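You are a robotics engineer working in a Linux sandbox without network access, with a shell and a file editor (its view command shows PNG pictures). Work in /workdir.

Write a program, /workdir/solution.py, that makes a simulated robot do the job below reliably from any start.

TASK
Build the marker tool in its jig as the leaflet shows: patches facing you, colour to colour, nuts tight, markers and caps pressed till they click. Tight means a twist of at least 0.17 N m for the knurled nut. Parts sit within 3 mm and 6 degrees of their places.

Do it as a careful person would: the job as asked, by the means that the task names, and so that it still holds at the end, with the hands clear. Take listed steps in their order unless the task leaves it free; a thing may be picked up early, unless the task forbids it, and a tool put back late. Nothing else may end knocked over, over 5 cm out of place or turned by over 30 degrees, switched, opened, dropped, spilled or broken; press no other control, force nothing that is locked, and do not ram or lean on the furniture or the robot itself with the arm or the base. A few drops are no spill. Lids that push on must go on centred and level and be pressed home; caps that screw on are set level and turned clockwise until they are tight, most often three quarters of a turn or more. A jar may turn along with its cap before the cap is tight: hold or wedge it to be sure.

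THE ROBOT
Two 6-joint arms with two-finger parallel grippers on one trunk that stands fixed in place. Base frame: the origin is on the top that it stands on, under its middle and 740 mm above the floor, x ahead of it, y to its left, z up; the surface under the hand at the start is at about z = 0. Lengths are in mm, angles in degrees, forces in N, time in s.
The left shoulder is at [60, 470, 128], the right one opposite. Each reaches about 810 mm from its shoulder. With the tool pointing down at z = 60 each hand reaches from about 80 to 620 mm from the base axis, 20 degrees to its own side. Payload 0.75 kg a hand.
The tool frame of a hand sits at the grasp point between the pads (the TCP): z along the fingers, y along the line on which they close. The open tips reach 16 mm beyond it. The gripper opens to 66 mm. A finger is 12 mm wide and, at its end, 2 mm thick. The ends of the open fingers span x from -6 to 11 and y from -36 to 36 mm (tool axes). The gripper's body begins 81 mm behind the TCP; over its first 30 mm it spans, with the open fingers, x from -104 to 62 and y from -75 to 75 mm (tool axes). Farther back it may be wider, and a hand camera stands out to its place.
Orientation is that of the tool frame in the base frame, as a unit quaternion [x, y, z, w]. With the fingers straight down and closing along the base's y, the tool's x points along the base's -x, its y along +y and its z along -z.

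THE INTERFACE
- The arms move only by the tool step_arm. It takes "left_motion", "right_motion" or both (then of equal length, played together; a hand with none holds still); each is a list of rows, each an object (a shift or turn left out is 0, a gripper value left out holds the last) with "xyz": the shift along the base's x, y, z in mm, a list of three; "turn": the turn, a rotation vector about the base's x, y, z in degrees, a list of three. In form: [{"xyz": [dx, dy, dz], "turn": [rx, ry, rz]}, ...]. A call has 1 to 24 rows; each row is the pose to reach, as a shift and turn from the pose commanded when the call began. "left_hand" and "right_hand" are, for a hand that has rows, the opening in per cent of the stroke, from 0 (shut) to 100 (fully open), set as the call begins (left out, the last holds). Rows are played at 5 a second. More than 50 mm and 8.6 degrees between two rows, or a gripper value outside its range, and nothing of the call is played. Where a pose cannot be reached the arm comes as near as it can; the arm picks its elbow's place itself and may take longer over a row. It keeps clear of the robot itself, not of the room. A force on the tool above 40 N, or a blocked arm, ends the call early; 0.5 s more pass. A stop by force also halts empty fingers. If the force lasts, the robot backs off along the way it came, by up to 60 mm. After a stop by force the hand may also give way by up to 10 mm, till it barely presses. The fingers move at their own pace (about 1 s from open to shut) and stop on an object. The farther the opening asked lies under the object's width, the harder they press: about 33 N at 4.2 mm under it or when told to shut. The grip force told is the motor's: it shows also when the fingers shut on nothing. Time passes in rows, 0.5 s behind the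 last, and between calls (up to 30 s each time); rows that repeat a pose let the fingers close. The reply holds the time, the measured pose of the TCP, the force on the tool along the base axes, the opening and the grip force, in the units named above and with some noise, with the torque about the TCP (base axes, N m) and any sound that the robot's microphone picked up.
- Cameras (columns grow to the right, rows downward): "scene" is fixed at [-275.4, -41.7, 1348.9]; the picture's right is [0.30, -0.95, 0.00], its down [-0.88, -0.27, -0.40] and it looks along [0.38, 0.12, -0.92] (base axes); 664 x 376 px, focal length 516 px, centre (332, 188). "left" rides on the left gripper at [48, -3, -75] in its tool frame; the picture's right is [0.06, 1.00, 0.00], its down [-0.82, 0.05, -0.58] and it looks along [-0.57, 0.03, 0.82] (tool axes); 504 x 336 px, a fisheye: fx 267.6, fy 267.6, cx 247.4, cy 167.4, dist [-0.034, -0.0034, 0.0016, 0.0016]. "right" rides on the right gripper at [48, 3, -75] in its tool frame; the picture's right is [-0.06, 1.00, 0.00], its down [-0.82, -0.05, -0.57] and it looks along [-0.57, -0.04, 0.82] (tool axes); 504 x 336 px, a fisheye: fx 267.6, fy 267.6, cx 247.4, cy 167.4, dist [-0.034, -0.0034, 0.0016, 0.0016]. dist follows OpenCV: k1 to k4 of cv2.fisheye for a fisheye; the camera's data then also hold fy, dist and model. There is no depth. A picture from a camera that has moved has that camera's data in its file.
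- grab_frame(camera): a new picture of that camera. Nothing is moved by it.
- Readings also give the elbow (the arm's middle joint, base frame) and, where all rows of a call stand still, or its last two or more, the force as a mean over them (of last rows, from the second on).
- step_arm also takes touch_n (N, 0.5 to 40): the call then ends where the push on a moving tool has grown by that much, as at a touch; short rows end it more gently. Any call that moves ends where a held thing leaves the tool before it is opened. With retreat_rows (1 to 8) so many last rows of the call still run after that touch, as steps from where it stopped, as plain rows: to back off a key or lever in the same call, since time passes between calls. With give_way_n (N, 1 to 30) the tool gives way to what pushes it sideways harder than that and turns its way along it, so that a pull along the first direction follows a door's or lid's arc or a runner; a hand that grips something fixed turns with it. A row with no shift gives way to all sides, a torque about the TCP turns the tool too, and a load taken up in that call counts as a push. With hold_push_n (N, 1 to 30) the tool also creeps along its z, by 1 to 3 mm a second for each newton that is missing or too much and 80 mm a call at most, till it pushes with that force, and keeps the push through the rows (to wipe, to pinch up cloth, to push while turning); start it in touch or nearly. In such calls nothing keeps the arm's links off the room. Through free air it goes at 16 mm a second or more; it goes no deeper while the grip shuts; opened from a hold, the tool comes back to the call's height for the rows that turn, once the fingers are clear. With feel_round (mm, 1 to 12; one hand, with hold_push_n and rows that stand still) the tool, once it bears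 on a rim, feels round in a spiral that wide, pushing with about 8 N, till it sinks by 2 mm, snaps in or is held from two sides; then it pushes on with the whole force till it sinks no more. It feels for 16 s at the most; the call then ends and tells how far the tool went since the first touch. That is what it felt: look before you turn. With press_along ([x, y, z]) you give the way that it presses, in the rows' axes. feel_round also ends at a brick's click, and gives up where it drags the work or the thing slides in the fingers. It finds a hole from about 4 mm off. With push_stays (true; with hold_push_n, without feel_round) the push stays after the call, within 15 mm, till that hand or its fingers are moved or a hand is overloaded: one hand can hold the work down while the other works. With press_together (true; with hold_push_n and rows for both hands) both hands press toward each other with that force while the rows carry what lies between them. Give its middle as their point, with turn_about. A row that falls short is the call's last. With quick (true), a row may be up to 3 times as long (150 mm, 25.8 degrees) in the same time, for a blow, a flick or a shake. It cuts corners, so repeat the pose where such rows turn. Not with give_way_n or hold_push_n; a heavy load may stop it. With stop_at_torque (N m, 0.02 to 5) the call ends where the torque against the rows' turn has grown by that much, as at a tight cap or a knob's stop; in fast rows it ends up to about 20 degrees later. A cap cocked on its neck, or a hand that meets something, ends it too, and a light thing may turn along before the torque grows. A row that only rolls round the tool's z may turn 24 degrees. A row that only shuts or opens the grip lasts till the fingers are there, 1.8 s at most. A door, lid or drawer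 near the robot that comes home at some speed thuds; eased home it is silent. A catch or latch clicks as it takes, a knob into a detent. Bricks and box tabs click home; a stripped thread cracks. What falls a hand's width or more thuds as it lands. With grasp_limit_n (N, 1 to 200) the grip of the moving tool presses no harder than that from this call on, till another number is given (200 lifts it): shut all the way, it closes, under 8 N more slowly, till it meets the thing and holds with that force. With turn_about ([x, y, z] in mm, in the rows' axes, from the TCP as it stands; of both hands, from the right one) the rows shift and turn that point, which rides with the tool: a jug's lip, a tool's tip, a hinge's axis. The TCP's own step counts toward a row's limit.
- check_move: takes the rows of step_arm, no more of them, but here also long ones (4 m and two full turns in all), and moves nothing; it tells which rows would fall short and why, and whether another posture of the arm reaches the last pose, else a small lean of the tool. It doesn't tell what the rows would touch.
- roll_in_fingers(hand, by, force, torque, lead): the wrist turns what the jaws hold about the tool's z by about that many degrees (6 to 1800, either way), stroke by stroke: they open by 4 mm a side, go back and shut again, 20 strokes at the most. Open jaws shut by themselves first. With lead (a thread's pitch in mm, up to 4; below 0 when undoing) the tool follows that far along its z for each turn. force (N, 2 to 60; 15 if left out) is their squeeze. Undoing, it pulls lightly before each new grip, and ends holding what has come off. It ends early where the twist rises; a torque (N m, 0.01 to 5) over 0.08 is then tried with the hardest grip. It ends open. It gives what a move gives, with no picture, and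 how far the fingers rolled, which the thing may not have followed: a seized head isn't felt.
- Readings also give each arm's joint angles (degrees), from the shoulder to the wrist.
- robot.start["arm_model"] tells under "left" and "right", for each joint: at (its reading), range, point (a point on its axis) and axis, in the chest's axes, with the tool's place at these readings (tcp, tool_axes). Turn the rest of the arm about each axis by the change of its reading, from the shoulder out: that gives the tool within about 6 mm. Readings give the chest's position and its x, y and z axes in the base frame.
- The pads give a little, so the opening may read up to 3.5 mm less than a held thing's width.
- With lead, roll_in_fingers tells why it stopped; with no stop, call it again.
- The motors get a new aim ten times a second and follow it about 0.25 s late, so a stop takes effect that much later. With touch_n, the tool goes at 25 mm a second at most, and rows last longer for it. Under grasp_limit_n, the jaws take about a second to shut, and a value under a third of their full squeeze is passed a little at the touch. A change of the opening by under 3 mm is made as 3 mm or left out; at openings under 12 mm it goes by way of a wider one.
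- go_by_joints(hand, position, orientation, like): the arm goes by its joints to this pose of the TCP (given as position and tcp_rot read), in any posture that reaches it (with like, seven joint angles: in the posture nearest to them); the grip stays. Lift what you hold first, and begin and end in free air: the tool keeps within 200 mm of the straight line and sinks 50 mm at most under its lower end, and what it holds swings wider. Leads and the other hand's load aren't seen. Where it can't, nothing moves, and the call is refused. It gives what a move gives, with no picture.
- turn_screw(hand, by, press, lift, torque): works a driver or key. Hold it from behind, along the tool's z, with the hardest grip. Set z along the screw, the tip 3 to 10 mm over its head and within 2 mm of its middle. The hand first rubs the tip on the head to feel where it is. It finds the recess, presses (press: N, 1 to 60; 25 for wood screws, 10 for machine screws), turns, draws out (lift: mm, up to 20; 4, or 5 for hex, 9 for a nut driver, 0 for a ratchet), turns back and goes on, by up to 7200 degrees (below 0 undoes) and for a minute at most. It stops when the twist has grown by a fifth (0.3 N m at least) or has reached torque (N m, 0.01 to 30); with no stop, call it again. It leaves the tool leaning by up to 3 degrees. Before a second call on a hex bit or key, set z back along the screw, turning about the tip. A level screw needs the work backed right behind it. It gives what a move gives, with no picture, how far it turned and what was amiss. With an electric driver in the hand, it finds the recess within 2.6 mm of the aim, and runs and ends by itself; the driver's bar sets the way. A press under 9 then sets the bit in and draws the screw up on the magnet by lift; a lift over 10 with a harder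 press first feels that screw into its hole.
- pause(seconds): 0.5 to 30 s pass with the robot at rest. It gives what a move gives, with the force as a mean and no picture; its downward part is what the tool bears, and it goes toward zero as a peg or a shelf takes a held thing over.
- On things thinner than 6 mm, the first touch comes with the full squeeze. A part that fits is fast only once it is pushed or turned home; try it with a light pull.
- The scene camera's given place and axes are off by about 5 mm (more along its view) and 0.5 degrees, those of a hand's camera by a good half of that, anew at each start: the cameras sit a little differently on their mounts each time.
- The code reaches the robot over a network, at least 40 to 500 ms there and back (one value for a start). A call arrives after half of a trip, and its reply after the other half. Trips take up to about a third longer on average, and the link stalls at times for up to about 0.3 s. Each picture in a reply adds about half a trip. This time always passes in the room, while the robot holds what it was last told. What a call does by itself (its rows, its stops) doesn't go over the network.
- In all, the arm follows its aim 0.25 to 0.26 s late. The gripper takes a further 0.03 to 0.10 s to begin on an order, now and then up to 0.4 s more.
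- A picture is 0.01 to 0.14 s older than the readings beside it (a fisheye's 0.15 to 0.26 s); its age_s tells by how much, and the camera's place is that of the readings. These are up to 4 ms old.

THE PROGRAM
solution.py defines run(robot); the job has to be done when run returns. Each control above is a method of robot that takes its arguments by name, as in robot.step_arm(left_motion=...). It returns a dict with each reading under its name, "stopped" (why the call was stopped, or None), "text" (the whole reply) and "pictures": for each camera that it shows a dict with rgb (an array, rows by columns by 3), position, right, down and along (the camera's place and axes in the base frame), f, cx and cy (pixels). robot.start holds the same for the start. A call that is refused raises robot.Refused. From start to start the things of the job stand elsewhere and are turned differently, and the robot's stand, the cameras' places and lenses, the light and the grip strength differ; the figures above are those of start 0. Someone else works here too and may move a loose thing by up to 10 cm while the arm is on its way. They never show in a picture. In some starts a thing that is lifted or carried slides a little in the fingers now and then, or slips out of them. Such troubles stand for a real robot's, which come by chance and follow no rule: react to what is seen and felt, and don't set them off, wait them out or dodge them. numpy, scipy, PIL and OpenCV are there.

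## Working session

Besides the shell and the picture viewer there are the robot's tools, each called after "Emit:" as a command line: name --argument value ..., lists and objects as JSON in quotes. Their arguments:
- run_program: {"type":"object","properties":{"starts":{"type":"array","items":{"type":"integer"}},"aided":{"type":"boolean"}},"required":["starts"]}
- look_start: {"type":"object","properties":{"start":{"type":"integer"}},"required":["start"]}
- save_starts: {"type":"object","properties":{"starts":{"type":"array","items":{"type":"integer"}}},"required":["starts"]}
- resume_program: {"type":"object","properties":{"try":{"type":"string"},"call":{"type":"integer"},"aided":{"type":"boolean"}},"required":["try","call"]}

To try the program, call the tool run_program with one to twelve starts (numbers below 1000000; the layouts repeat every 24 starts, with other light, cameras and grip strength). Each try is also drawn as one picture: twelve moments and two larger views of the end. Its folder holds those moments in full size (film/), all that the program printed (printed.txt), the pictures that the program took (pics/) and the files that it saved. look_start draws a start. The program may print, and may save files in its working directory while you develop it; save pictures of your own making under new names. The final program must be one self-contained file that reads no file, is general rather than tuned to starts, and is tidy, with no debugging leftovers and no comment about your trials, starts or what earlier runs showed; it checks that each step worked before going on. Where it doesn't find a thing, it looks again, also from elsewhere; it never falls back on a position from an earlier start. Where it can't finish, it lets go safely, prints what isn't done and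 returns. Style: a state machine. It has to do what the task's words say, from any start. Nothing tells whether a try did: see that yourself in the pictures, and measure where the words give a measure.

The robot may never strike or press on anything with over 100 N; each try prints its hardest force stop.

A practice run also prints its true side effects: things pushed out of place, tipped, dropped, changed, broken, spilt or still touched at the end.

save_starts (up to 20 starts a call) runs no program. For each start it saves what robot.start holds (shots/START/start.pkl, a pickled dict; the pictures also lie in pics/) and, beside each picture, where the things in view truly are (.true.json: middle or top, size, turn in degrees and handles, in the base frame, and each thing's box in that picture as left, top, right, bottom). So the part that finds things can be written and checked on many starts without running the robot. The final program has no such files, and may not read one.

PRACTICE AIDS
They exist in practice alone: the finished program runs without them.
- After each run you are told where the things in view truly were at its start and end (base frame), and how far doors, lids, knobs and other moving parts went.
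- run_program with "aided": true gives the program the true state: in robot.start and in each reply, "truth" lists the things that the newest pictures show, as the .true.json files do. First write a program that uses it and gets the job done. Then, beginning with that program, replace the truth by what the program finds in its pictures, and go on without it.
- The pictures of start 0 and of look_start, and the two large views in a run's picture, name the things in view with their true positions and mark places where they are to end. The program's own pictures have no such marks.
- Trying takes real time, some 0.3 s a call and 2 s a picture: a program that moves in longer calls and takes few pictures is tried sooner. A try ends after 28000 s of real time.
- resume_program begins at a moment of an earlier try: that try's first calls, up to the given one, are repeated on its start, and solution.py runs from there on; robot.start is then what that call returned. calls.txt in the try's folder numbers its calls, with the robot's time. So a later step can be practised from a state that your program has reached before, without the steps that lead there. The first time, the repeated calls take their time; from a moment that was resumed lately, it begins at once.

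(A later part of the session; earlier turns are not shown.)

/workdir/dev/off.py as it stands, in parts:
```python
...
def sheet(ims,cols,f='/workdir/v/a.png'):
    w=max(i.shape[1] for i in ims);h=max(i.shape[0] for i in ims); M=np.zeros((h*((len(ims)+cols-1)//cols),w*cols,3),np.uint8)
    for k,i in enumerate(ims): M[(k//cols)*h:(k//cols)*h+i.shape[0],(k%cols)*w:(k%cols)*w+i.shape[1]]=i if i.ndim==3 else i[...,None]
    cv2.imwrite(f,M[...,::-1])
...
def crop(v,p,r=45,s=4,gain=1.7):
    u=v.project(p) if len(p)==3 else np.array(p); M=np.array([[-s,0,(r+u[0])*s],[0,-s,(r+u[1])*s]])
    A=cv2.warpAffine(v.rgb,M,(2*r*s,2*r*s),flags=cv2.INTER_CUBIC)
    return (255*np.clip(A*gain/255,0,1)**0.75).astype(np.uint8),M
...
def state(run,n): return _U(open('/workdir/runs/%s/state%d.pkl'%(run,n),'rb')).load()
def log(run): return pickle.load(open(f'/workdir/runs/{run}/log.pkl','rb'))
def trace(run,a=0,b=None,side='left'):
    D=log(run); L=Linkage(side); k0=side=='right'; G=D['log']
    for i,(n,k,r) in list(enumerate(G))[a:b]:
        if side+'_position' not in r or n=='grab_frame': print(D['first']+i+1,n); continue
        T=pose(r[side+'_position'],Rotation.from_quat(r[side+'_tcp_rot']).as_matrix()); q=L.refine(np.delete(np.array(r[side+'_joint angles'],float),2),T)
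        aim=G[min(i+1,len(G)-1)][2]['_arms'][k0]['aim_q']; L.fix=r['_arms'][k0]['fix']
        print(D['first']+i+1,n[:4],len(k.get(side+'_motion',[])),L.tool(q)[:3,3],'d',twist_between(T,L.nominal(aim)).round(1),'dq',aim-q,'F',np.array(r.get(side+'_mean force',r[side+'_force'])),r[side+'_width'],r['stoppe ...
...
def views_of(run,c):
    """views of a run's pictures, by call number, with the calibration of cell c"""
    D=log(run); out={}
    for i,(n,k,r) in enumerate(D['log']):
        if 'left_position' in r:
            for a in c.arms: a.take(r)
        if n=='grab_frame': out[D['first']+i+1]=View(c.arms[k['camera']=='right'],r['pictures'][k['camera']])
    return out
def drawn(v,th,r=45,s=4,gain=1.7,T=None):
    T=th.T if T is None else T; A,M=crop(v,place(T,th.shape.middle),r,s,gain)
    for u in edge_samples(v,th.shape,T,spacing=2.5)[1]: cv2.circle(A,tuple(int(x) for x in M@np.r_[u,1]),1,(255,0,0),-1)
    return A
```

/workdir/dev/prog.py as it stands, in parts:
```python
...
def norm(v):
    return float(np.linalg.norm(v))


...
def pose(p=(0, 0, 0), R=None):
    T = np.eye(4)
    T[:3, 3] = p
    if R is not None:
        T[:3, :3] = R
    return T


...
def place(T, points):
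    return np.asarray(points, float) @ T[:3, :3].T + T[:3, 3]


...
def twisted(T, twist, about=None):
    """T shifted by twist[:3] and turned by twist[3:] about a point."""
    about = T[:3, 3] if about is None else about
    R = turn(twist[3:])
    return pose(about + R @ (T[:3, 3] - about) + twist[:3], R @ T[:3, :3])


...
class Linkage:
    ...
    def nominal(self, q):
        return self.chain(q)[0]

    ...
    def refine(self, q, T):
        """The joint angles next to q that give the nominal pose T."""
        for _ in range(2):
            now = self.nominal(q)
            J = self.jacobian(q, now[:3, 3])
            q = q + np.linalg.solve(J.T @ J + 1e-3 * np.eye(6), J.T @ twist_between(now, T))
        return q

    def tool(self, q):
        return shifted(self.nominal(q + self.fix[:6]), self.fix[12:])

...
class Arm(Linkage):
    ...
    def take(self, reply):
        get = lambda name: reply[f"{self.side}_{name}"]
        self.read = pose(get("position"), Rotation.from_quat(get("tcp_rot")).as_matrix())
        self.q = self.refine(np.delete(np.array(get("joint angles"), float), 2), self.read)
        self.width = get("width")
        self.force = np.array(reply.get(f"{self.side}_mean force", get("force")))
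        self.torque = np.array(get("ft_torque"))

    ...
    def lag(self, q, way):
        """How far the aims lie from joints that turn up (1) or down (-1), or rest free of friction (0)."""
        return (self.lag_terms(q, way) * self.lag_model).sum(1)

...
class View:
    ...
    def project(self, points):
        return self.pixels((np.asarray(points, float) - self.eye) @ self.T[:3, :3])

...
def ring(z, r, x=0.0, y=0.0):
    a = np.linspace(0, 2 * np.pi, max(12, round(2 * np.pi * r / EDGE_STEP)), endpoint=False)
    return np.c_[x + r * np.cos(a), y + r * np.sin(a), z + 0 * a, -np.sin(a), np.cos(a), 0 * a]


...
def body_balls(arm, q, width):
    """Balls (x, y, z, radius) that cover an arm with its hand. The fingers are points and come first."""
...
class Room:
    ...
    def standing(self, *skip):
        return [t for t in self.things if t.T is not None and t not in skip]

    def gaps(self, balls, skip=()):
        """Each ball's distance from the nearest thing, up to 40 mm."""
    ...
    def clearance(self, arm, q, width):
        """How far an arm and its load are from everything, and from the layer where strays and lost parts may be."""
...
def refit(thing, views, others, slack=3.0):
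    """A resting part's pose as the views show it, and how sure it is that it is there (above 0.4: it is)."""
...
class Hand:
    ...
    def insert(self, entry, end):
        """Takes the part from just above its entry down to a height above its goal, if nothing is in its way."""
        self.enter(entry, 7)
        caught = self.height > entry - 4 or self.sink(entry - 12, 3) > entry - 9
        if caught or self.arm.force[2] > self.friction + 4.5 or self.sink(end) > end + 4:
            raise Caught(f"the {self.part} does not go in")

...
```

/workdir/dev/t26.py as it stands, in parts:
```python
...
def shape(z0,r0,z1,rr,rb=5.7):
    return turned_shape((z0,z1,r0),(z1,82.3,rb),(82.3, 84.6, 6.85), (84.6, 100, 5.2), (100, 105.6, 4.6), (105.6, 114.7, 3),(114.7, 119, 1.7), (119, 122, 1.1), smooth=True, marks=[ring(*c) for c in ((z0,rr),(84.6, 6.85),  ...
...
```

Emit:
run_program --starts '[102,125,137]' --aided true

```text
start 102: the program ran to its end; ended at 301 s after 152 calls; force stops 1, the hardest at 48 N; side effects: none; picture: runs/063_start102/film.png
truly, at the start (base frame, mm): tool housing middle [389.0, 203.0, 49.0], turned 162.0 degrees; retaining plate middle [346.0, 455.0, 21.0], turned -90.0 degrees; coil spring middle [456.0, 532.0, 15.0], turned 92.0 degrees; orange plunger middle [415.0, 63.0, 25.0], turned 130.0 degrees; coil spring middle [348.0, 305.0, 15.0], turned -84.0 degrees; purple plunger middle [506.0, 502.0, 25.0], turned -117.0 degrees; coil spring middle [147.0, 342.0, 15.0], turned -1.0 degrees; teal plunger middle [430.0, 430.0, 25.0], turned -66.0 degrees; orange marker middle [407.0, -69.0, 69.0], turned 104.0 degrees; orange marker cap middle [231.0, 2.0, 8.0], turned -98.0 degrees; purple marker middle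 [420.0, -119.0, 69.0], turned 104.0 degrees; purple marker cap middle [166.0, -75.0, 8.0], turned 23.0 degrees; teal marker middle [395.0, -19.0, 69.0], turned 104.0 degrees; teal marker cap middle [72.0, 124.0, 8.0], turned -125.0 degrees; knurled nut middle [174.0, 210.0, 8.0], turned -11.0 degrees; knurled nut middle [149.0, 99.0, 8.0], turned 35.0 degrees
truly, at the end (base frame, mm): tool housing middle [389.0, 203.0, 49.0], turned 162.0 degrees; retaining plate middle [346.0, 455.0, 21.0], turned -90.0 degrees; coil spring middle [456.0, 532.0, 15.0], turned 92.0 degrees; orange plunger middle [415.0, 63.0, 25.0], turned 130.0 degrees; coil spring middle [348.0, 305.0, 15.0], turned -84.0 degrees; purple plunger middle [506.0, 502.0, 25.0], turned -117.0 degrees; coil spring middle [147.0, 342.0, 15.0], turned -1.0 degrees; teal plunger middle [430.0, 430.0, 25.0], turned -66.0 degrees; orange marker middle [407.0, -69.0, 69.0], turned 104.0 degrees; orange marker cap middle [231.0, 2.0, 8.0], turned -98.0 degrees; purple marker middle [420.0, -119.0, 69.0], turned 104.0 degrees; purple marker cap middle [166.0, -75.0, 8.0], turned 23.0 degrees; teal marker middle [395.0, -19.0, 69.0], turned 104.0 degrees; teal marker cap middle [72.0, 124.0, 8.0], turned -125.0 degrees; knurled nut middle [140.0, 222.0, 8.0], turned 7.0 degrees; knurled nut middle [148.0, 99.0, 8.0], turned 35.0 degrees
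789 [23 34 30 29 28 29 16 39 74 58 14 71 52 45 36 33 40 39 42 57] [0.11 0.09 0.13 0.02 0.03 0.02]
[]
ferry left
set-up failed Trouble('the left arm was stopped: stopped in row 6 (left hand): the force on the tool passed its limit at 48 N (the readings are from after the stop); the commanded pose is now the measured one')
[50]
[50 t=114] nut
  found nut [149.64  98.25   9.41]
[60]
[60 t=128] nut
nut left  cost 3.6 lean 0 43.2 43.2
RESULT 0 True [[  1.     0.     0.   149.64]
 [ -0.     1.     0.    98.25]
 [ -0.    -0.     1.     1.41]]
  pick nut [-0.32 -0.21  0.05 -0.06  0.26  0.  ] 0.77
  pick nut [-0.08 -0.02  0.23 -0.07  0.67 -0.  ] 0.79
  grip 22.9 [-0.14  0.25 -0.89  0.06 -0.07 -0.1 ]
  hold [ 0.05  0.61 -0.02  0.1   0.45  0.  ] 0.7 22.9
  hold [-0.06  0.72  0.08 -0.25  0.25 -0.  ] 0.64 22.9
  sink -0.3 [-0.56 -0.1   0.46 -0.05  0.17  0.02] [ 0.2 -1.9  3.9]
ferry left
  pick nut [ 0.07 -0.63 -0.09 -0.15  0.17 -0.  ] 0.77
  pick nut [ 0.06 -0.07 -0.09 -0.12  0.16 -0.  ] 0.82
  grip 21.4 [-0.08  0.23  0.74 -0.02 -0.06  0.05]
  hold [-0.04  0.6  -0.32 -0.1   0.06 -0.09] 0.63 21.4
  hold [ 0.89  0.59 -0.54 -0.03  0.87 -0.03] 0.61 21.4
  sink -0.3 [0.14 0.34 0.38 0.2  0.01 0.17] [-0.6  4.1  6.8]
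left at [[  0.    -0.    -1.   148.13]
 [ -0.     1.    -0.   220.2 ]
 [  1.     0.     0.    12.28]]
  inspect nut [141.42 220.12  13.22] [-1.    0.04  0.01] 2 0.59
ferry None
set-up failed AttributeError("'NoneType' object has no attribute 'arm'")
[100]
[100 t=204] nut
  found nut [141.94 220.4   13.11]
[108]
[108 t=221] nut
  inspect nut [141.58 219.99  13.32] [-1.    0.04 -0.  ] 2 0.62
nut left aside cost 7.4 lean 40 43.2 43.2
  pick nut [-2.07  0.26  0.16  0.1   0.66  1.47] 0.77
  pick nut [-0.19  0.16  0.55 -0.05 -2.21  0.52] 0.75
  grip 21.2 [-0.32 -0.21 -0.34  0.66  0.   -0.2 ]
  hold [1.17 0.41 0.48 0.18 0.4  0.16] 0.51 21.2
  hold [ 0.57  0.59  0.94  0.03 -0.39  0.02] 0.61 21.2
  sink -0.3 [-0.31 -0.21  2.52 -0.15 -0.16 -0.01] [-2.1  3.8  7.6]
[134]
[134 t=276] nut
nut left  cost 3.6 lean 0 43.2 43.2
RESULT 1 True [[ -0.26   0.97  -0.   139.8 ]
 [ -0.97  -0.26   0.   219.79]
 [  0.     0.     1.     2.62]]
  pick nut [ 0.8   2.44 -0.06  0.07 -0.11  0.02] 0.76
  pick nut [-0.14 -0.08 -0.09  0.17 -0.05  0.04] 0.79
  grip 22.7 [ 0.29 -0.49  0.3  -0.07 -0.05 -0.19]
  hold [-0.41  0.58 -0.02 -0.1   0.51 -0.  ] 0.7 22.7
  hold [-0.51  0.45  0.17  0.29  0.47  0.  ] 0.63 22.7
  sink -0.3 [-0.4  -0.89  0.07 -0.11 -0.13 -0.1 ] [-0.2 -0.9  4.9]
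real 237 s cpu 88 s

start 125: the program ran to its end; ended at 332 s after 173 calls; force stops 0; side effects: none; picture: runs/063_start125/film.png
truly, at the start (base frame, mm): tool housing middle [49.0, 255.0, 49.0], turned 60.0 degrees; retaining plate middle [283.0, 457.0, 21.0], turned -74.0 degrees; coil spring middle [226.0, 123.0, 25.0], turned -66.0 degrees; orange plunger middle [366.0, 319.0, 25.0], turned 4.0 degrees; coil spring middle [256.0, 271.0, 25.0], turned 71.0 degrees; purple plunger middle [411.0, 193.0, 25.0], turned 56.0 degrees; coil spring middle [310.0, 229.0, 15.0], turned 153.0 degrees; teal plunger middle [476.0, 496.0, 25.0], turned 54.0 degrees; orange marker middle [367.0, -71.0, 69.0], turned 93.0 degrees; orange marker cap middle [274.0, -157.0, 13.0], turned 146.0 degrees; purple marker middle [369.0, -122.0, 69.0], turned 93.0 degrees; purple marker cap middle [158.0, 177.0, 8.0], turned -147.0 degrees; teal marker middle [364.0, -19.0, 69.0], turned 93.0 degrees; teal marker cap middle [124.0, 57.0, 8.0], turned 163.0 degrees; knurled nut middle [117.0, -4.0, 8.0], turned -34.0 degrees; knurled nut middle [429.0, -107.0, 8.0], turned 2.0 degrees
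truly, at the end (base frame, mm): tool housing middle [49.0, 255.0, 49.0], turned 60.0 degrees; retaining plate middle [283.0, 457.0, 21.0], turned -74.0 degrees; orange plunger middle [366.0, 319.0, 25.0], turned 4.0 degrees; purple plunger middle [411.0, 193.0, 25.0], turned 56.0 degrees; coil spring middle [310.0, 229.0, 15.0], turned 153.0 degrees; teal plunger middle [476.0, 496.0, 25.0], turned 54.0 degrees; orange marker middle [367.0, -71.0, 69.0], turned 93.0 degrees; orange marker cap middle [274.0, -157.0, 13.0], turned 146.0 degrees; purple marker middle [369.0, -122.0, 69.0], turned 93.0 degrees; purple marker cap middle [158.0, 177.0, 8.0], turned -147.0 degrees; teal marker middle [364.0, -19.0, 69.0], turned 93.0 degrees; teal marker cap middle [124.0, 57.0, 8.0], turned 163.0 degrees; knurled nut middle [120.0, -20.0, 8.0], turned -22.0 degrees; knurled nut middle [201.0, -20.0, 8.0], turned -6.0 degrees; contour slice middle [275.0, -360.0, 31.0], turned -91.0 degrees; peg board middle [254.0, 449.0, 10.0], turned -74.0 degrees
 0.73
  pick nut [-0.11  0.22 -0.37 -0.1  -0.44  0.  ] 0.76
  grip 21.6 [ 0.41 -0.5  -0.84  0.57 -0.51 -0.67]
  hold [ 0.6   0.37  0.77  0.15 -0.12  0.12] 0.63 21.6
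  hold [1.55 0.28 0.24 0.08 0.43 0.07] 0.58 21.6
  sink -0.3 [ 0.03  0.74  0.23  0.2  -0.2  -0.15] [0.8 2.2 4.9]
left at [[ -0.    -0.     1.   112.  ]
 [ -0.01  -1.    -0.   -19.13]
 [  1.    -0.01   0.    12.05]]
[66]
[66 t=130] nut
  found nut [119.21 -20.89  11.9 ]
[76]
[76 t=150] nut
  inspect nut [120.06 -21.01  12.51] [ 1.   -0.01  0.07] 2 0.62
nut right aside cost 7.3 lean 50 43.2 43.2
  pick nut [-1.19  2.64  0.38  0.01  1.74  0.06] 0.65
  pick nut [ 0.07 -0.03  0.15  0.03 -0.28 -0.44] 0.65
  grip 21.6 [ 0.23 -0.21 -0.67  0.15  0.18  0.08]
  hold [-0.25  0.42  0.31 -0.19 -0.5   0.23] 0.44 21.6
  hold [-0.19  0.13  0.71  0.62 -0.55 -0.77] 0.41 21.6
  sink -0.3 [ 0.55  0.84  1.22  0.3  -0.18 -0.03] [1.  0.8 4.2]
[100]
[100 t=198] nut
nut left  cost 3.9 lean 0 43.2 43.2
RESULT 0 True [[ -1.     0.    -0.   120.56]
 [ -0.    -1.    -0.01 -19.26]
 [ -0.    -0.01   1.     0.92]]
  pick nut [ 0.4  -1.34 -0.04 -0.17  0.02 -0.01] 0.77
  pick nut [-0.05 -0.01 -0.02 -0.02  0.2   0.02] 0.82
  grip 21.6 [ 0.94  0.86  1.47 -0.05 -0.08  0.05]
  hold [-0.19  0.57 -0.59  0.37  0.3   0.  ] 0.73 21.6
  hold [-0.36  0.64 -0.5   0.35 -0.01  0.  ] 0.65 21.6
  sink -0.3 [ 0.2  -0.7  -0.37 -0.01 -0.07 -0.  ] [-0.2 -1.   6.2]
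ferry right
  pick nut [-2.31  0.83  0.26 -0.4  -0.31  0.  ] 0.58
set-up failed Trouble('the nut lies the other way round')
[127]
[127 t=254] nut
  found nut [ 429.13 -107.28    6.86]
[137]
[137 t=273] nut
nut right aside cost 5.2 lean 10 43.2 43.2
  pick nut [ 0.57  0.13 -0.19 -0.03  0.16 -0.  ] 0.76
  pick nut [-0.08 -0.11 -0.28 -0.16  0.29 -0.  ] 0.72
  grip 21.6 [ 0.05  0.62  1.21 -0.08 -0.17  0.02]
  hold [-0.48  0.29 -0.88  0.41 -0.24  0.07] 0.46 21.6
  hold [-0.44  0.27 -0.76  0.32 -0.31  0.06] 0.55 21.6
  sink -0.3 [ 0.07  0.54 -0.37 -0.06  0.04 -0.1 ] [-0.6  2.   3.5]
[154]
[154 t=302] nut
nut left  cost 3.6 lean 0 43.2 43.2
RESULT 1 True [[  0.87   0.5   -0.   200.81]
 [ -0.5    0.87   0.   -19.88]
 [  0.    -0.     1.    -0.77]]
  pick nut [ 0.38 -2.29  0.17  0.   -0.18  0.01] 0.77
  pick nut [ 0.03  0.13  0.25  0.17 -0.13  0.04] 0.84
  grip 22.9 [-0.46 -0.59 -0.05  0.21  0.11 -0.11]
  hold [ 0.22  0.57 -0.76  0.32  0.1   0.  ] 0.72 22.9
  hold [-0.08  0.66 -0.44  0.29 -0.31 -0.01] 0.65 22.9
  sink -0.3 [ 0.14 -1.43 -0.29  0.12  0.01  0.09] [-0.9  3.1  5.3]
real 251 s cpu 83 s

start 137: the program ran to its end; ended at 287 s after 147 calls; force stops 0; side effects: none; picture: runs/063_start137/film.png
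truly, at the start (base frame, mm): tool housing middle [441.0, 215.0, 49.0], turned -120.0 degrees; retaining plate middle [373.0, 469.0, 21.0], turned -93.0 degrees; coil spring middle [321.0, 592.0, 10.0], turned 171.0 degrees; orange plunger middle [197.0, 368.0, 25.0], turned 25.0 degrees; coil spring middle [236.0, 223.0, 25.0], turned 85.0 degrees; purple plunger middle [452.0, 434.0, 25.0], turned -41.0 degrees; coil spring middle [173.0, 258.0, 15.0], turned 54.0 degrees; teal plunger middle [328.0, 310.0, 25.0], turned -48.0 degrees; orange marker middle [395.0, -30.0, 69.0], turned 90.0 degrees; orange marker cap middle [113.0, 174.0, 8.0], turned -47.0 degrees; purple marker middle [395.0, -82.0, 69.0], turned 90.0 degrees; purple marker cap middle [394.0, -153.0, 8.0], turned 32.0 degrees; teal marker middle [395.0, 22.0, 69.0], turned 90.0 degrees; teal marker cap middle [363.0, 140.0, 8.0], turned 42.0 degrees; knurled nut middle [213.0, -65.0, 8.0], turned -39.0 degrees; knurled nut middle [260.0, 73.0, 8.0], turned -75.0 degrees
truly, at the end (base frame, mm): tool housing middle [441.0, 215.0, 49.0], turned -120.0 degrees; retaining plate middle [373.0, 469.0, 21.0], turned -93.0 degrees; coil spring middle [321.0, 592.0, 10.0], turned 171.0 degrees; orange plunger middle [197.0, 368.0, 25.0], turned 25.0 degrees; coil spring middle [236.0, 223.0, 25.0], turned 85.0 degrees; purple plunger middle [452.0, 434.0, 25.0], turned -41.0 degrees; coil spring middle [173.0, 258.0, 15.0], turned 54.0 degrees; teal plunger middle [328.0, 310.0, 25.0], turned -48.0 degrees; orange marker middle [395.0, -30.0, 69.0], turned 90.0 degrees; orange marker cap middle [113.0, 174.0, 8.0], turned -47.0 degrees; purple marker middle [395.0, -82.0, 69.0], turned 90.0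 degrees; purple marker cap middle [394.0, -153.0, 8.0], turned 32.0 degrees; teal marker middle [395.0, 22.0, 69.0], turned 90.0 degrees; teal marker cap middle [363.0, 140.0, 8.0], turned 42.0 degrees; knurled nut middle [212.0, -65.0, 8.0], turned -40.0 degrees; knurled nut middle [162.0, 18.0, 8.0], turned 37.0 degrees
618 431 [ 8 11 17 18 21 21 11 29 32 30 16 43 28 24 10 15 20 22 26 29] [0.08 0.1  0.07 0.03 0.02 0.02]
840 665 [28 24 26 19 35 44 26 55 59 49 23 62 31 34 15 14 21 29 36 35] [0.11 0.08 0.12 0.03 0.02 0.03]
[]
ferry left
  pick nut [ 0.05 -0.27 -0.17 -0.17  0.19 -0.  ] 0.75
  pick nut [ 0.13 -0.01 -0.29 -0.22  0.17  0.01] 0.79
  grip 21.8 [-0.92  0.12  0.14 -0.28  0.12  0.68]
  hold [-0.28  0.22 -0.09 -0.16 -0.05 -0.13] 0.6 21.8
  hold [ 0.58  0.22 -0.64 -0.06  0.37 -0.05] 0.63 21.8
  sink -0.3 [ 0.46  0.38 -1.32 -0.26 -0.26 -0.16] [ 2.9 -3.1  4.1]
left at [[ -0.    -0.     1.   152.14]
 [  0.    -1.    -0.    20.47]
 [  1.     0.     0.    10.53]]
[65]
[65 t=138] nut
  found nut [160.5   18.84  12.33]
[74]
[74 t=151] nut
  inspect nut [160.58  19.04  11.46] [ 1.   -0.02  0.02] 2 0.52
nut left aside cost 8.1 lean 40 43.2 43.2
  pick nut [ 0.48 -0.23 -0.38 -0.1  -4.21  0.09] 0.74
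  pick nut [ 0.6   0.07 -0.04 -0.11 -1.4   0.44] 0.73
  grip 21.2 [1.   0.21 1.94 0.   0.33 0.01]
  hold [ 0.76  0.16  0.04 -0.1  -0.54 -0.08] 0.53 21.2
  hold [ 0.41  0.14  1.53  0.02 -0.95  0.02] 0.54 21.2
  sink -0.3 [-0.02 -1.53  0.46 -0.24 -0.03  0.09] [-8.4 18.9  3. ]
[97]
[97 t=194] nut
nut left  cost 3.6 lean 0 43.2 43.2
RESULT 0 True [[  0.87   0.5   -0.   159.25]
 [ -0.5    0.87   0.    17.6 ]
 [  0.    -0.     1.     0.64]]
  pick nut [ 1.01 -0.49 -0.19  0.24 -0.05  0.03] 0.72
  pick nut [ 0.13  0.16 -0.49  0.33  0.01  0.05] 0.73
  grip 21.2 [-0.58 -0.44 -0.25 -0.03  0.14 -0.07]
  hold [ 0.88  0.11  0.71  0.02  0.17 -0.  ] 0.63 21.2
  hold [ 0.81  0.07  0.8   0.09  0.04 -0.  ] 0.6 21.2
  sink -0.3 [-1.35  0.41 -0.58  0.1  -0.04  0.  ] [0.4 0.8 3.8]
ferry right
  pick nut [ 1.77  0.72  0.72  0.51 -0.86  0.01] 0.55
set-up failed Trouble('the nut lies the other way round')
[119]
[119 t=238] nut
  found nut [210.57 -62.92   9.31]
[128]
[128 t=251] nut
nut left  cost 3.7 lean 0 43.2 43.2
RESULT 1 True [[  1.    -0.     0.   210.57]
 [ -0.     1.     0.   -62.92]
 [ -0.    -0.     1.     1.31]]
  pick nut [-0.22 -0.61 -0.23  0.32  0.23 -0.01] 0.75
  pick nut [-0.22  0.19 -0.43  0.27  0.34  0.02] 0.75
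  grip 22.5 [-0.27  0.32  0.45 -0.45 -0.02  0.07]
  hold [ 0.47  0.13  0.63  0.17  0.15 -0.  ] 0.7 22.5
  hold [ 0.33  0.26  0.82 -0.19 -0.02  0.  ] 0.64 22.5
  sink -0.3 [ 0.01 -0.12 -0.74 -0.22 -0.19 -0.15] [ 1.2 -3.2  3.8]
real 221 s cpu 73 s
```

```bash
cd /workdir && cat > /tmp/t2.py <<'E'
import sys; sys.path.insert(0,'/workdir/dev')
from off import *
trace('063_start102',38,52)
D=log('063_start102')
for i in range(46,50): print(i+1,D['log'][i][0],D['log'][i][2].get('left_joint angles'),D['log'][i][2].get('left_elbow'), D['log'][i][2].get('right_position'))
ims=[]
for run,n in (('063_start125',127),('063_start137',119)):
    c=state(run,n); V=views_of(run,c); k=max(x for x in V if x<=n); v=V[k]
    nut=min([t for t in c.room.things if t.kind=='nut'],key=lambda t:norm(t.middle-v.eye)); print(k,v.eye-nut.middle)
    nut.T=pose(np.array({127:(429.13,-107.28,-1),119:(210.57,-62.92,1.3)}[n])); others=c.room.standing(nut)
    T,s=refit(nut,[v],others); print(T[:3,3],s)
    A=drawn(v,nut,25,8,T=T); B,M=crop(v,place(T,nut.shape.middle),25,8)
    for u in v.project(place(T,ring(16,7)[:,:3])): cv2.circle(A,tuple(int(x) for x in M@np.r_[u,1]),1,(0,255,0),-1)
    ims+=[A,B]
sheet(ims,4)
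E
timeout 300 python3 /tmp/t2.py
```

```text
39 grab_frame
40 step 0 [300.2 470.4 261.4] d [-1.6 -0.1  6.   0.  -1.3  0.2] dq [ 0.03 -1.02 -0.34 -0.02  0.02  0.21] F [ 2.41 -0.3  -1.05] 66.1 
41 grab_frame
42 step 0 [300.1 470.4 261.6] d [-1.5 -0.1  5.8  0.  -1.3  0.2] dq [ 0.03 -1.01 -0.31 -0.02 -0.02  0.21] F [ 2.05  0.14 -0.36] 66.1 
43 grab_frame
44 step 0 [300.1 470.3 261.9] d [-1.5  0.   5.5  0.  -1.3  0.2] dq [ 0.   -1.01 -0.25 -0.02 -0.07  0.18] F [ 2.42  0.02 -0.44] 66.1 
45 grab_frame
46 step 0 [301.93 471.7  262.39] d [-0.6 -0.1  4.4  0.1 -1.1  0.2] dq [ 0.12 -0.72 -0.27 -0.13 -0.11  0.29] F [0.8 0.  0.1] 66.1 
47 step 0 [301.93 471.7  262.39] d [-0.6 -0.1  4.4  0.1 -1.1  0.2] dq [ 0.12 -0.72 -0.27 -0.13 -0.11  0.29] F [0.6 0.2 0.3] 66.1 
48 step 4 [301.83 471.7  262.4 ] d [-0.2  0.3  4.   0.1 -1.   0.3] dq [ 0.05 -0.59 -0.29 -0.15 -0.12  0.28] F [ 2.79 -0.02  2.01] 43.0 
49 step 24 [272.04 134.79 118.31] d [ 0.4 -1.6  5.3 -0.8 -0.  -0.3] dq [-0.01 -0.29 -0.7   0.28  0.45 -0.35] F [-8.5 10.4 -1.6] 43.0 
50 step 9 [238.43 107.04  96.89] d [-0.  0. -0. -0. -0.  0.] dq [0. 0. 0. 0. 0. 0.] F [ 10.8 -16.6   6.8] 43.6 stopped in row 6 (left hand): the force on the tool passed its limit at 48 N (the readings are from after the stop); the commanded pose is now the measured one
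51 step 11 [204.96 110.21 140.83] d [-1.1  1.6  4.4 -1.1  0.8  0.7] dq [-0.56 -0.97  0.49  1.21 -0.13 -0.22] F [ 5.08 -9.79  1.12] 47.5 
52 go_b 0 [205.06 109.9  140.74] d [ 0.6 -0.8  7.8 -1.1 -0.5 -0. ] dq [-0.01 -0.92 -0.32 -0.05  0.06 -0.01] F [ 1.1 -3.   0.7] 47.5 
47 step_arm [-0.2, -22.6, 0.0, 105.9, 0.1, 96.2, 0.2] [-0.1, 470.0, 428.1] [299.4, -460.9, 263.2]
48 step_arm [-0.2, -22.6, 0.0, 105.9, 0.1, 96.2, 0.2] [-0.1, 470.0, 428.1] [299.0, -461.0, 263.0]
49 step_arm [50.7, 33.2, 0.0, 70.0, 15.3, 112.5, -122.3] [195.9, 304.1, 346.0] [298.0, -461.2, 262.5]
50 step_arm [57.0, 41.3, 0.0, 62.8, 15.9, 118.8, -142.4] [192.1, 266.1, 314.0] [297.8, -461.3, 262.5]
127 [ 70.73 -84.02  49.85]
[ 429.23 -109.61   -0.9 ] 0.6228860519899402
119 [ -77.16 -116.08   48.54]
[209.21 -62.77   1.77] 0.7065134152913742
```

View /workdir/v/a.png

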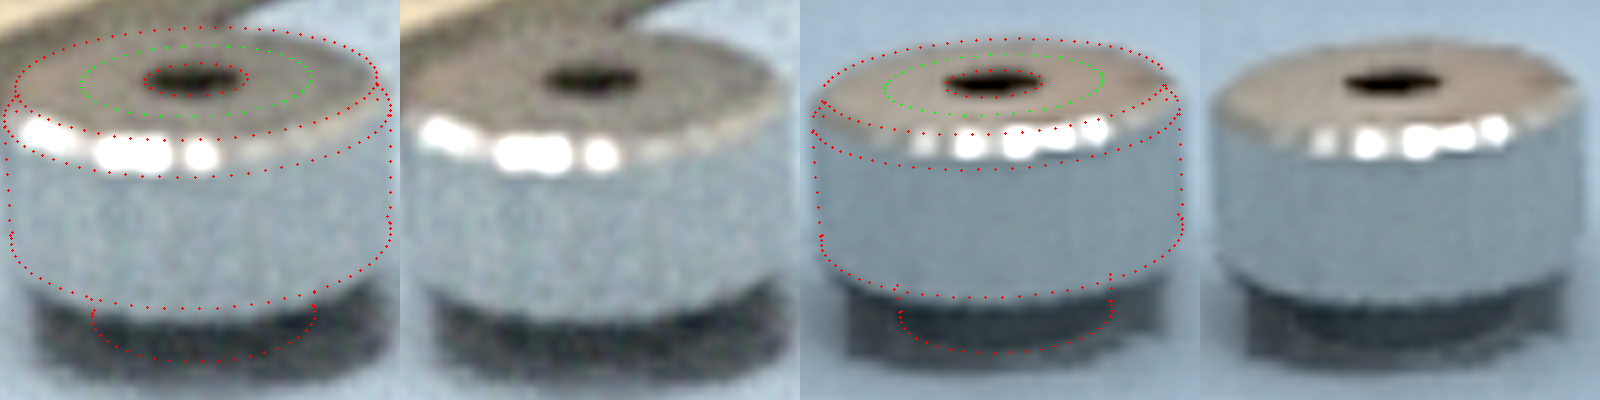

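```bash
cd /workdir && cat src/g_room.py
```

```text
# ------------------------------------------------------------- keeping clear

FINGER_STATIONS = np.array([16, 10, 4, -3, -11, -20, -30, -42, -55, -72])
STRAYS = 43.0
FOOT_ZONE, POLE_ZONE = turned_shape((0, 86, 115)), turned_shape((0, 46, 53), (46, 900, 35))


def body_balls(arm, q, width):
    """Balls (x, y, z, radius) that cover an arm with its hand. The fingers are points and come first."""
    T, points, axes = arm.chain(q + arm.fix[:6])
    fingers = finger_points(width, FINGER_STATIONS).reshape(-1, 3)
    hand = np.vstack([np.c_[fingers, np.zeros(len(fingers))], HAND_BALLS])
    hand[:, :3] = place(T, hand[:, :3])
    shoulder, elbow, wrist = points[1:4]
    corner = shoulder + turn(-axes[1] * 11.31) @ (elbow - shoulder) * 0.98
    links = [(*(elbow + t * (wrist - elbow)), 36) for t in np.linspace(0.1, 0.9, 6)]
    links += [(*(p + side * 33 * axes[1]), 24) for p in (corner, elbow) for side in (-1, 1)]
    return np.vstack([hand, links]) + np.r_[arm.fix[12:], 0]


def guard_gap(arm, q, width):
    """How far the hand is from the zones round its arm's foot and the pole, which the robot guards by its readings."""
    gap, at = math.inf, arm.nominal(q)[:3, 3]
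    for zone, middle, size in ((FOOT_ZONE, arm.shoulder * (1, 1, 0), 300), (POLE_ZONE, np.zeros(3), 230)):
        if norm((at - middle)[:2]) < size:
            balls = body_balls(arm, q - arm.fix[:6], width)
            gap = min(gap, (zone.distance(balls[:, :3] - arm.fix[12:] - middle) - balls[:, 3]).min())
    return gap


def fixed_things():
    """The robot's pole and the arms' feet."""
    foot = turned_shape((0, 22, 112), (22, 150, 66))
    return [Thing("pole", turned_shape((0, 44, 52), (44, 900, 39)), pose()),
            Thing("foot", foot, pose((60, 470, 0))), Thing("foot", foot, pose((60, -470, 0)))]


class Room:
    """What the hands have to keep clear of."""

    def __init__(self):
        self.things = fixed_things()
        self.wall = 595.0
        self.cramped = False  # whether grasps may be planned without a margin
        self.shunned = []  # poses of the tool at which taking a part has failed

    def standing(self, *skip):
        return [t for t in self.things if t.T is not None and t not in skip]

    def gaps(self, balls, skip=()):
        """Each ball's distance from the nearest thing, up to 40 mm."""
        centres, radii = balls[:, :3], balls[:, 3]
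        gaps = np.minimum(self.wall - centres[:, 1] - radii, 40.0)
        things = self.standing(*skip)
        middles, sizes = np.array([t.middle for t in things]), np.array([t.shape.radius for t in things])
        near = np.linalg.norm(centres - middles[:, None], axis=2) < sizes[:, None] + radii + 40
        for thing, which in zip(things, near):
            if which.any():
                gaps[which] = np.minimum(gaps[which], thing.distance(centres[which]) - radii[which])
        return gaps

    def clearance(self, arm, q, width):
        """How far an arm and its load are from everything, and from the layer where strays and lost parts may be."""
        balls = body_balls(arm, q, width)
        if arm.load is not None:
            hull = place(arm.tool(q) @ arm.hold, arm.load.shape.hull)
            balls = np.vstack([balls, np.c_[hull, np.zeros(len(hull))]])
        strays = max([STRAYS] + [t.shape.rims[:, 2].max() + 13 for t in self.things if t.T is None])
        return min(self.gaps(balls, [arm.load]).min(), (balls[:, 2] - balls[:, 3]).min() - strays, guard_gap(arm, q, width))

    def leg_is_free(self, arm, a, b, width, needs):
        """Whether the joints can go straight from a to b. needs gives the room wanted at a point."""
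        ends = arm.tool(a)[:3, 3], arm.tool(b)[:3, 3]
        count = math.ceil(max(norm(ends[0] - ends[1]) / 18, np.abs(b - a).max() / 5, 1))
        for i in sorted(range(1, count + 1), key=lambda i: -(i & -i)):
            q = a + (b - a) * i / count
            if self.clearance(arm, q, width) < needs(q):
                return False
        return True

    def way(self, arm, goal, width, thorough=True):
        """Joint readings that lead to the goal through free air, or None."""
        ends = [(arm.tool(q)[:3, 3], self.clearance(arm, q, width)) for q in (arm.q, goal)]
        for most, growth in ((18.0, 0.12), (9.0, 0.04))[:1 + thorough]:
            def needs(q):
                at = arm.tool(q)[:3, 3]
                return min([most] + [room - 2 + growth * norm(at - end) for end, room in ends])

            def free(a, b):
                key = a.tobytes() + b.tobytes()
                if key not in known:
                    known[key] = self.leg_is_free(arm, a, b, width, needs)
                return known[key]

            known = {}
            way = plain_way(arm, goal, free)
            if way is not None:
                return way
        return grown_way(arm.q, goal, free) if thorough else None


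def detours(arm, q):
    """Joint readings above and beside q."""
    T = arm.tool(q)
    out = unit((T[:3, 3] - arm.shoulder) * (1, 1, 0))
    steps = ((50, 0), (110, 0), (60, 60), (60, -60), (170, 0), (130, 110), (130, -110), (0, 90))
    found = [arm.solve(shifted(T, up * EZ + away * out), q) for up, away in steps]
    return [new for new in found if new is not None] + [q - (0, lift, 0, 0, 0, 0) for lift in (8, 16) if q[1] > 0]


def plain_way(arm, goal, free):
    """The shortest of the ways over a few likely points whose legs are all free."""
    start = arm.q
    if free(start, goal):
        return [goal]
    firsts = [q for q in detours(arm, start) if free(start, q)]
    lasts = [q for q in detours(arm, goal) if free(q, goal)]
    high = [np.r_[max(q[0], 20), -5, 85, 0, 90, q[5]] for q in (start, goal, (start + goal) / 2)]
    ways = [[q] for q in firsts + lasts + detours(arm, (start + goal) / 2) + high] + [[a, b] for a in firsts for b in lasts]
    ways += [[a, m, b] for a in firsts[:2] for m in high for b in lasts[:2]]
    length = lambda way: np.abs(np.diff([start, *way, goal], axis=0)[:, :5]).sum() + 15 * len(way)
    for way in sorted(ways, key=length):
        if all(free(a, b) for a, b in zip([start] + way, way + [goal])):
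            return way + [goal]
    return None


def grown_way(start, goal, free):
    """A way found by growing random trees from both ends till they can be joined, or None."""
    random, trees = np.random.default_rng(0), ([[start]], [[goal]])
    low = np.maximum(np.minimum(start, goal) - (30, 40, 40, 30, 30, 30), JOINT_RANGE[:, 0] + 5)
    high = np.minimum(np.maximum(start, goal) + (30, 10, 25, 30, 30, 30), JOINT_RANGE[:, 1] - 5)
    nearest = lambda tree, q: min(tree, key=lambda branch: norm(branch[-1] - q))
    for n in range(500):
        aim = random.uniform(low, high)
        branch = nearest(trees[n % 2], aim)
        new = branch[-1] + unit(aim - branch[-1]) * random.uniform(4, 25)
        if new[4] > 12 and free(branch[-1], new):
            trees[n % 2].append(branch + [new])
            other = nearest(trees[1 - n % 2], new)
            if free(new, other[-1]):
                way = (branch + [new] + other[::-1])[::1 - 2 * (n % 2)]
                short = [0]
                while short[-1] < len(way) - 1:
                    at = short[-1]
                    short.append(next((k for k in range(len(way) - 1, at + 1, -1) if free(way[at], way[k])), at + 1))
                return [way[k] for k in short[1:]]
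    return None
```

```bash
cd /workdir && cat > /tmp/t3.py <<'E'
import sys; sys.path.insert(0,'/workdir/dev')
from off import *
run='063_start102'; D=log(run); c=state(run,50); arm=c.left; room=c.room
print(c.jig.T)
nut=[t for t in room.things if t.kind=='nut'][0]; nut.T=pose((149,98,0))
for n in (49,50):
    name,k,r=D['log'][n-1]; q=r['_arms'][0]['aim_q']; T0=arm.nominal(q)
    for i,row in enumerate(k['left_motion']):
        T=twisted(T0,np.r_[row['xyz'],row['turn']]); q=arm.refine(arm.refine(q,T),T)
        qq=q-arm.lag(q,0); b=body_balls(arm,qq,43); g=room.gaps(b)
        print(n,i+1,qq,arm.tool(qq)[:3,3],round(room.clearance(arm,qq,43),1),round(g.min(),1),b[g.argmin()])
arm.take(D['log'][49][2]); b=body_balls(arm,arm.q,43); g=room.gaps(b); print(arm.q,g.min(),b[g.argmin()],np.sort(g)[:5],room.clearance(arm,arm.q,43))
print(D['log'][49][2]['text'][:900])
E
timeout 300 python3 /tmp/t3.py
```

```text
[[  0.     1.     0.   270.87]
 [ -1.     0.     0.   214.49]
 [  0.     0.     1.     0.  ]
 [  0.     0.     0.     1.  ]]
49 1 [  1.93 -20.32 104.41   0.77  97.    -4.96] [309.31 460.18 260.15] 40.0 40.0 [309.1  438.9  243.67   0.  ]
49 2 [  4.04 -17.95 102.88   1.41  97.71 -10.09] [316.2  448.14 257.52] 40.0 40.0 [312.8  426.88 241.37   0.  ]
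49 3 [  6.16 -15.58 101.36   2.06  98.41 -15.21] [322.53 435.58 254.55] 40.0 40.0 [315.99 414.74 238.83   0.  ]
49 4 [  8.28 -13.21  99.83   2.71  99.12 -20.34] [328.25 422.55 251.22] 40.0 40.0 [318.66 402.49 236.05   0.  ]
49 5 [ 10.39 -10.84  98.31   3.36  99.82 -25.47] [333.32 409.07 247.53] 40.0 40.0 [320.84 390.16 233.01   0.  ]
49 6 [ 12.51  -8.47  96.78   4.01 100.53 -30.59] [337.7  395.19 243.49] 40.0 40.0 [322.51 377.76 229.71   0.  ]
49 7 [ 14.63  -6.1   95.26   4.66 101.24 -35.72] [341.36 380.94 239.1 ] 40.0 40.0 [323.69 365.31 226.13   0.  ]
49 8 [ 16.75  -3.73  93.73   5.31 101.94 -40.85] [344.24 366.36 234.35] 40.0 40.0 [324.38 352.82 222.25   0.  ]
49 9 [ 18.86  -1.36  92.21   5.96 102.65 -45.97] [346.34 351.5  229.26] 40.0 40.0 [324.57 340.29 218.07   0.  ]
49 10 [ 20.98   1.01  90.68   6.61 103.35 -51.1 ] [347.61 336.42 223.82] 40.0 40.0 [324.27 327.75 213.58   0.  ]
49 11 [ 23.1    3.38  89.16   7.26 104.06 -56.23] [348.03 321.16 218.04] 40.0 40.0 [323.48 315.2  208.75   0.  ]
49 12 [ 25.22   5.75  87.63   7.91 104.77 -61.35] [347.57 305.78 211.92] 40.0 40.0 [322.18 302.64 203.58   0.  ]
49 13 [ 27.33   8.12  86.1    8.56 105.47 -66.48] [346.23 290.34 205.48] 40.0 40.0 [320.36 290.1  198.05   0.  ]
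49 14 [ 29.45  10.49  84.58   9.21 106.18 -71.61] [343.98 274.9  198.71] 40.0 40.0 [318.01 277.58 192.16   0.  ]
49 15 [ 31.57  12.85  83.05   9.86 106.88 -76.73] [340.81 259.51 191.62] 40.0 40.0 [315.11 265.09 185.9    0.  ]
49 16 [ 33.69  15.22  81.53  10.51 107.59 -81.86] [336.73 244.24 184.22] 40.0 40.0 [311.65 252.67 179.26   0.  ]
49 17 [ 35.8   17.59  80.    11.15 108.3  -86.99] [331.73 229.15 176.52] 40.0 40.0 [307.62 240.31 172.22   0.  ]
49 18 [ 37.92  19.95  78.48  11.8  109.   -92.11] [325.81 214.3  168.53] 40.0 40.0 [302.97 228.06 164.8    0.  ]
49 19 [ 40.04  22.32  76.95  12.45 109.71 -97.24] [318.98 199.76 160.26] 40.0 40.0 [297.71 215.94 156.98   0.  ]
49 20 [  42.15   24.68   75.42   13.1   110.42 -102.37] [311.25 185.59 151.71] 40.0 40.0 [291.8  203.97 148.77   0.  ]
49 21 [  44.27   27.05   73.9    13.75  111.12 -107.49] [302.65 171.86 142.91] 35.0 35.0 [309.59 160.83 116.09   0.  ]
49 22 [  46.39   29.41   72.37   14.4   111.83 -112.62] [293.19 158.62 133.85] 22.8 22.8 [297.5  146.03 107.17   0.  ]
49 23 [  48.51   31.77   70.85   15.05  112.54 -117.75] [282.9  145.93 124.56] 13.7 13.7 [284.4  132.09  98.19   0.  ]
49 24 [  50.62   34.13   69.32   15.7   113.24 -122.87] [271.82 133.86 115.04] 10.1 10.1 [270.41 120.95  89.93   0.  ]
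50 1 [  52.74   36.49   67.79   16.35  113.95 -128.  ] [259.98 122.46 105.31] 13.7 13.7 [261.52 148.96  95.58   0.  ]
50 2 [  54.86   38.85   66.27   17.    114.66 -133.13] [247.41 111.79  95.38] 0.1 0.1 [251.08 137.66  84.59   0.  ]
50 3 [  56.98   41.21   64.74   17.65  115.36 -138.25] [234.18 101.89  85.27] 1.5 1.5 [251.35 127.97  81.71   0.  ]
50 4 [  59.09   43.57   63.21   18.3   116.07 -143.38] [220.31  92.82  74.99] 10.0 12.6 [243.8  117.99  88.41   0.  ]
50 5 [  61.21   45.92   61.69   18.95  116.78 -148.51] [205.88  84.62  64.55] 1.0 24.0 [239.37 106.73  82.55   0.  ]
50 6 [  63.33   48.28   60.16   19.6   117.49 -153.63] [190.93  77.34  53.97] -7.9 34.9 [170.14  67.9   39.56   0.  ]
50 7 [  65.45   50.63   58.64   20.25  118.19 -158.76] [175.51  71.    43.26] -16.8 25.3 [240.87   5.09  54.48  14.  ]
50 8 [  65.45   50.63   58.64   20.25  118.19 -158.76] [175.51  71.    43.26] -16.8 25.3 [240.87   5.09  54.48  14.  ]
50 9 [  65.45   50.63   58.64   20.25  118.19 -158.76] [175.51  71.    43.26] -16.8 25.3 [240.87   5.09  54.48  14.  ]
[  57.06   41.38   62.65   15.85  119.07 -142.34] 1.0160070532256578 [246.46 133.3   85.26   0.  ] [1.02 1.57 3.59 4.56 6.67] 1.0160070532256578
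time_s: 114.2
left_position: [237.1, 108.9, 100.9]
left_tcp_rot: [0.905, -0.173, -0.347, -0.175]
left_force: [10.8, -16.6, 6.8]
left_ft_torque: [0.43, 0.11, -0.09]
left_width: 43.6
left_grip_force: 0.2
left_joint angles: [57.0, 41.3, 0.0, 62.8, 15.9, 118.8, -142.4]
left_elbow: [192.1, 266.1, 314.0]
right_position: [297.8, -461.3, 262.5]
right_tcp_rot: [0.005, 0.999, 0.045, -0.002]
right_force: [0.2, 1.6, 0.6]
right_ft_torque: [-0.09, -0.01, -0.01]
right_width: 66.1
right_grip_force: 0.1
right_joint angles: [-2.1, -22.4, 0.0, 106.0, 5.1, 96.8, -1.0]
right_elbow: [1.0, -467.9, 427.9]
left joints allow a turn about the tool's z of: [30.0, -310.0]
chest position: [0.2, -0.1, 127.9]
chest axes: [[1.0, -0.0001, 0.0], [0.0001, 1.0, 0.0], [0.0, 0.0, 1.0]]
stops so far: 1, the hardest at 48 N
stopped in row 6 (left hand): the force on the tool passed its limit at 48 N (the readings are from after
```

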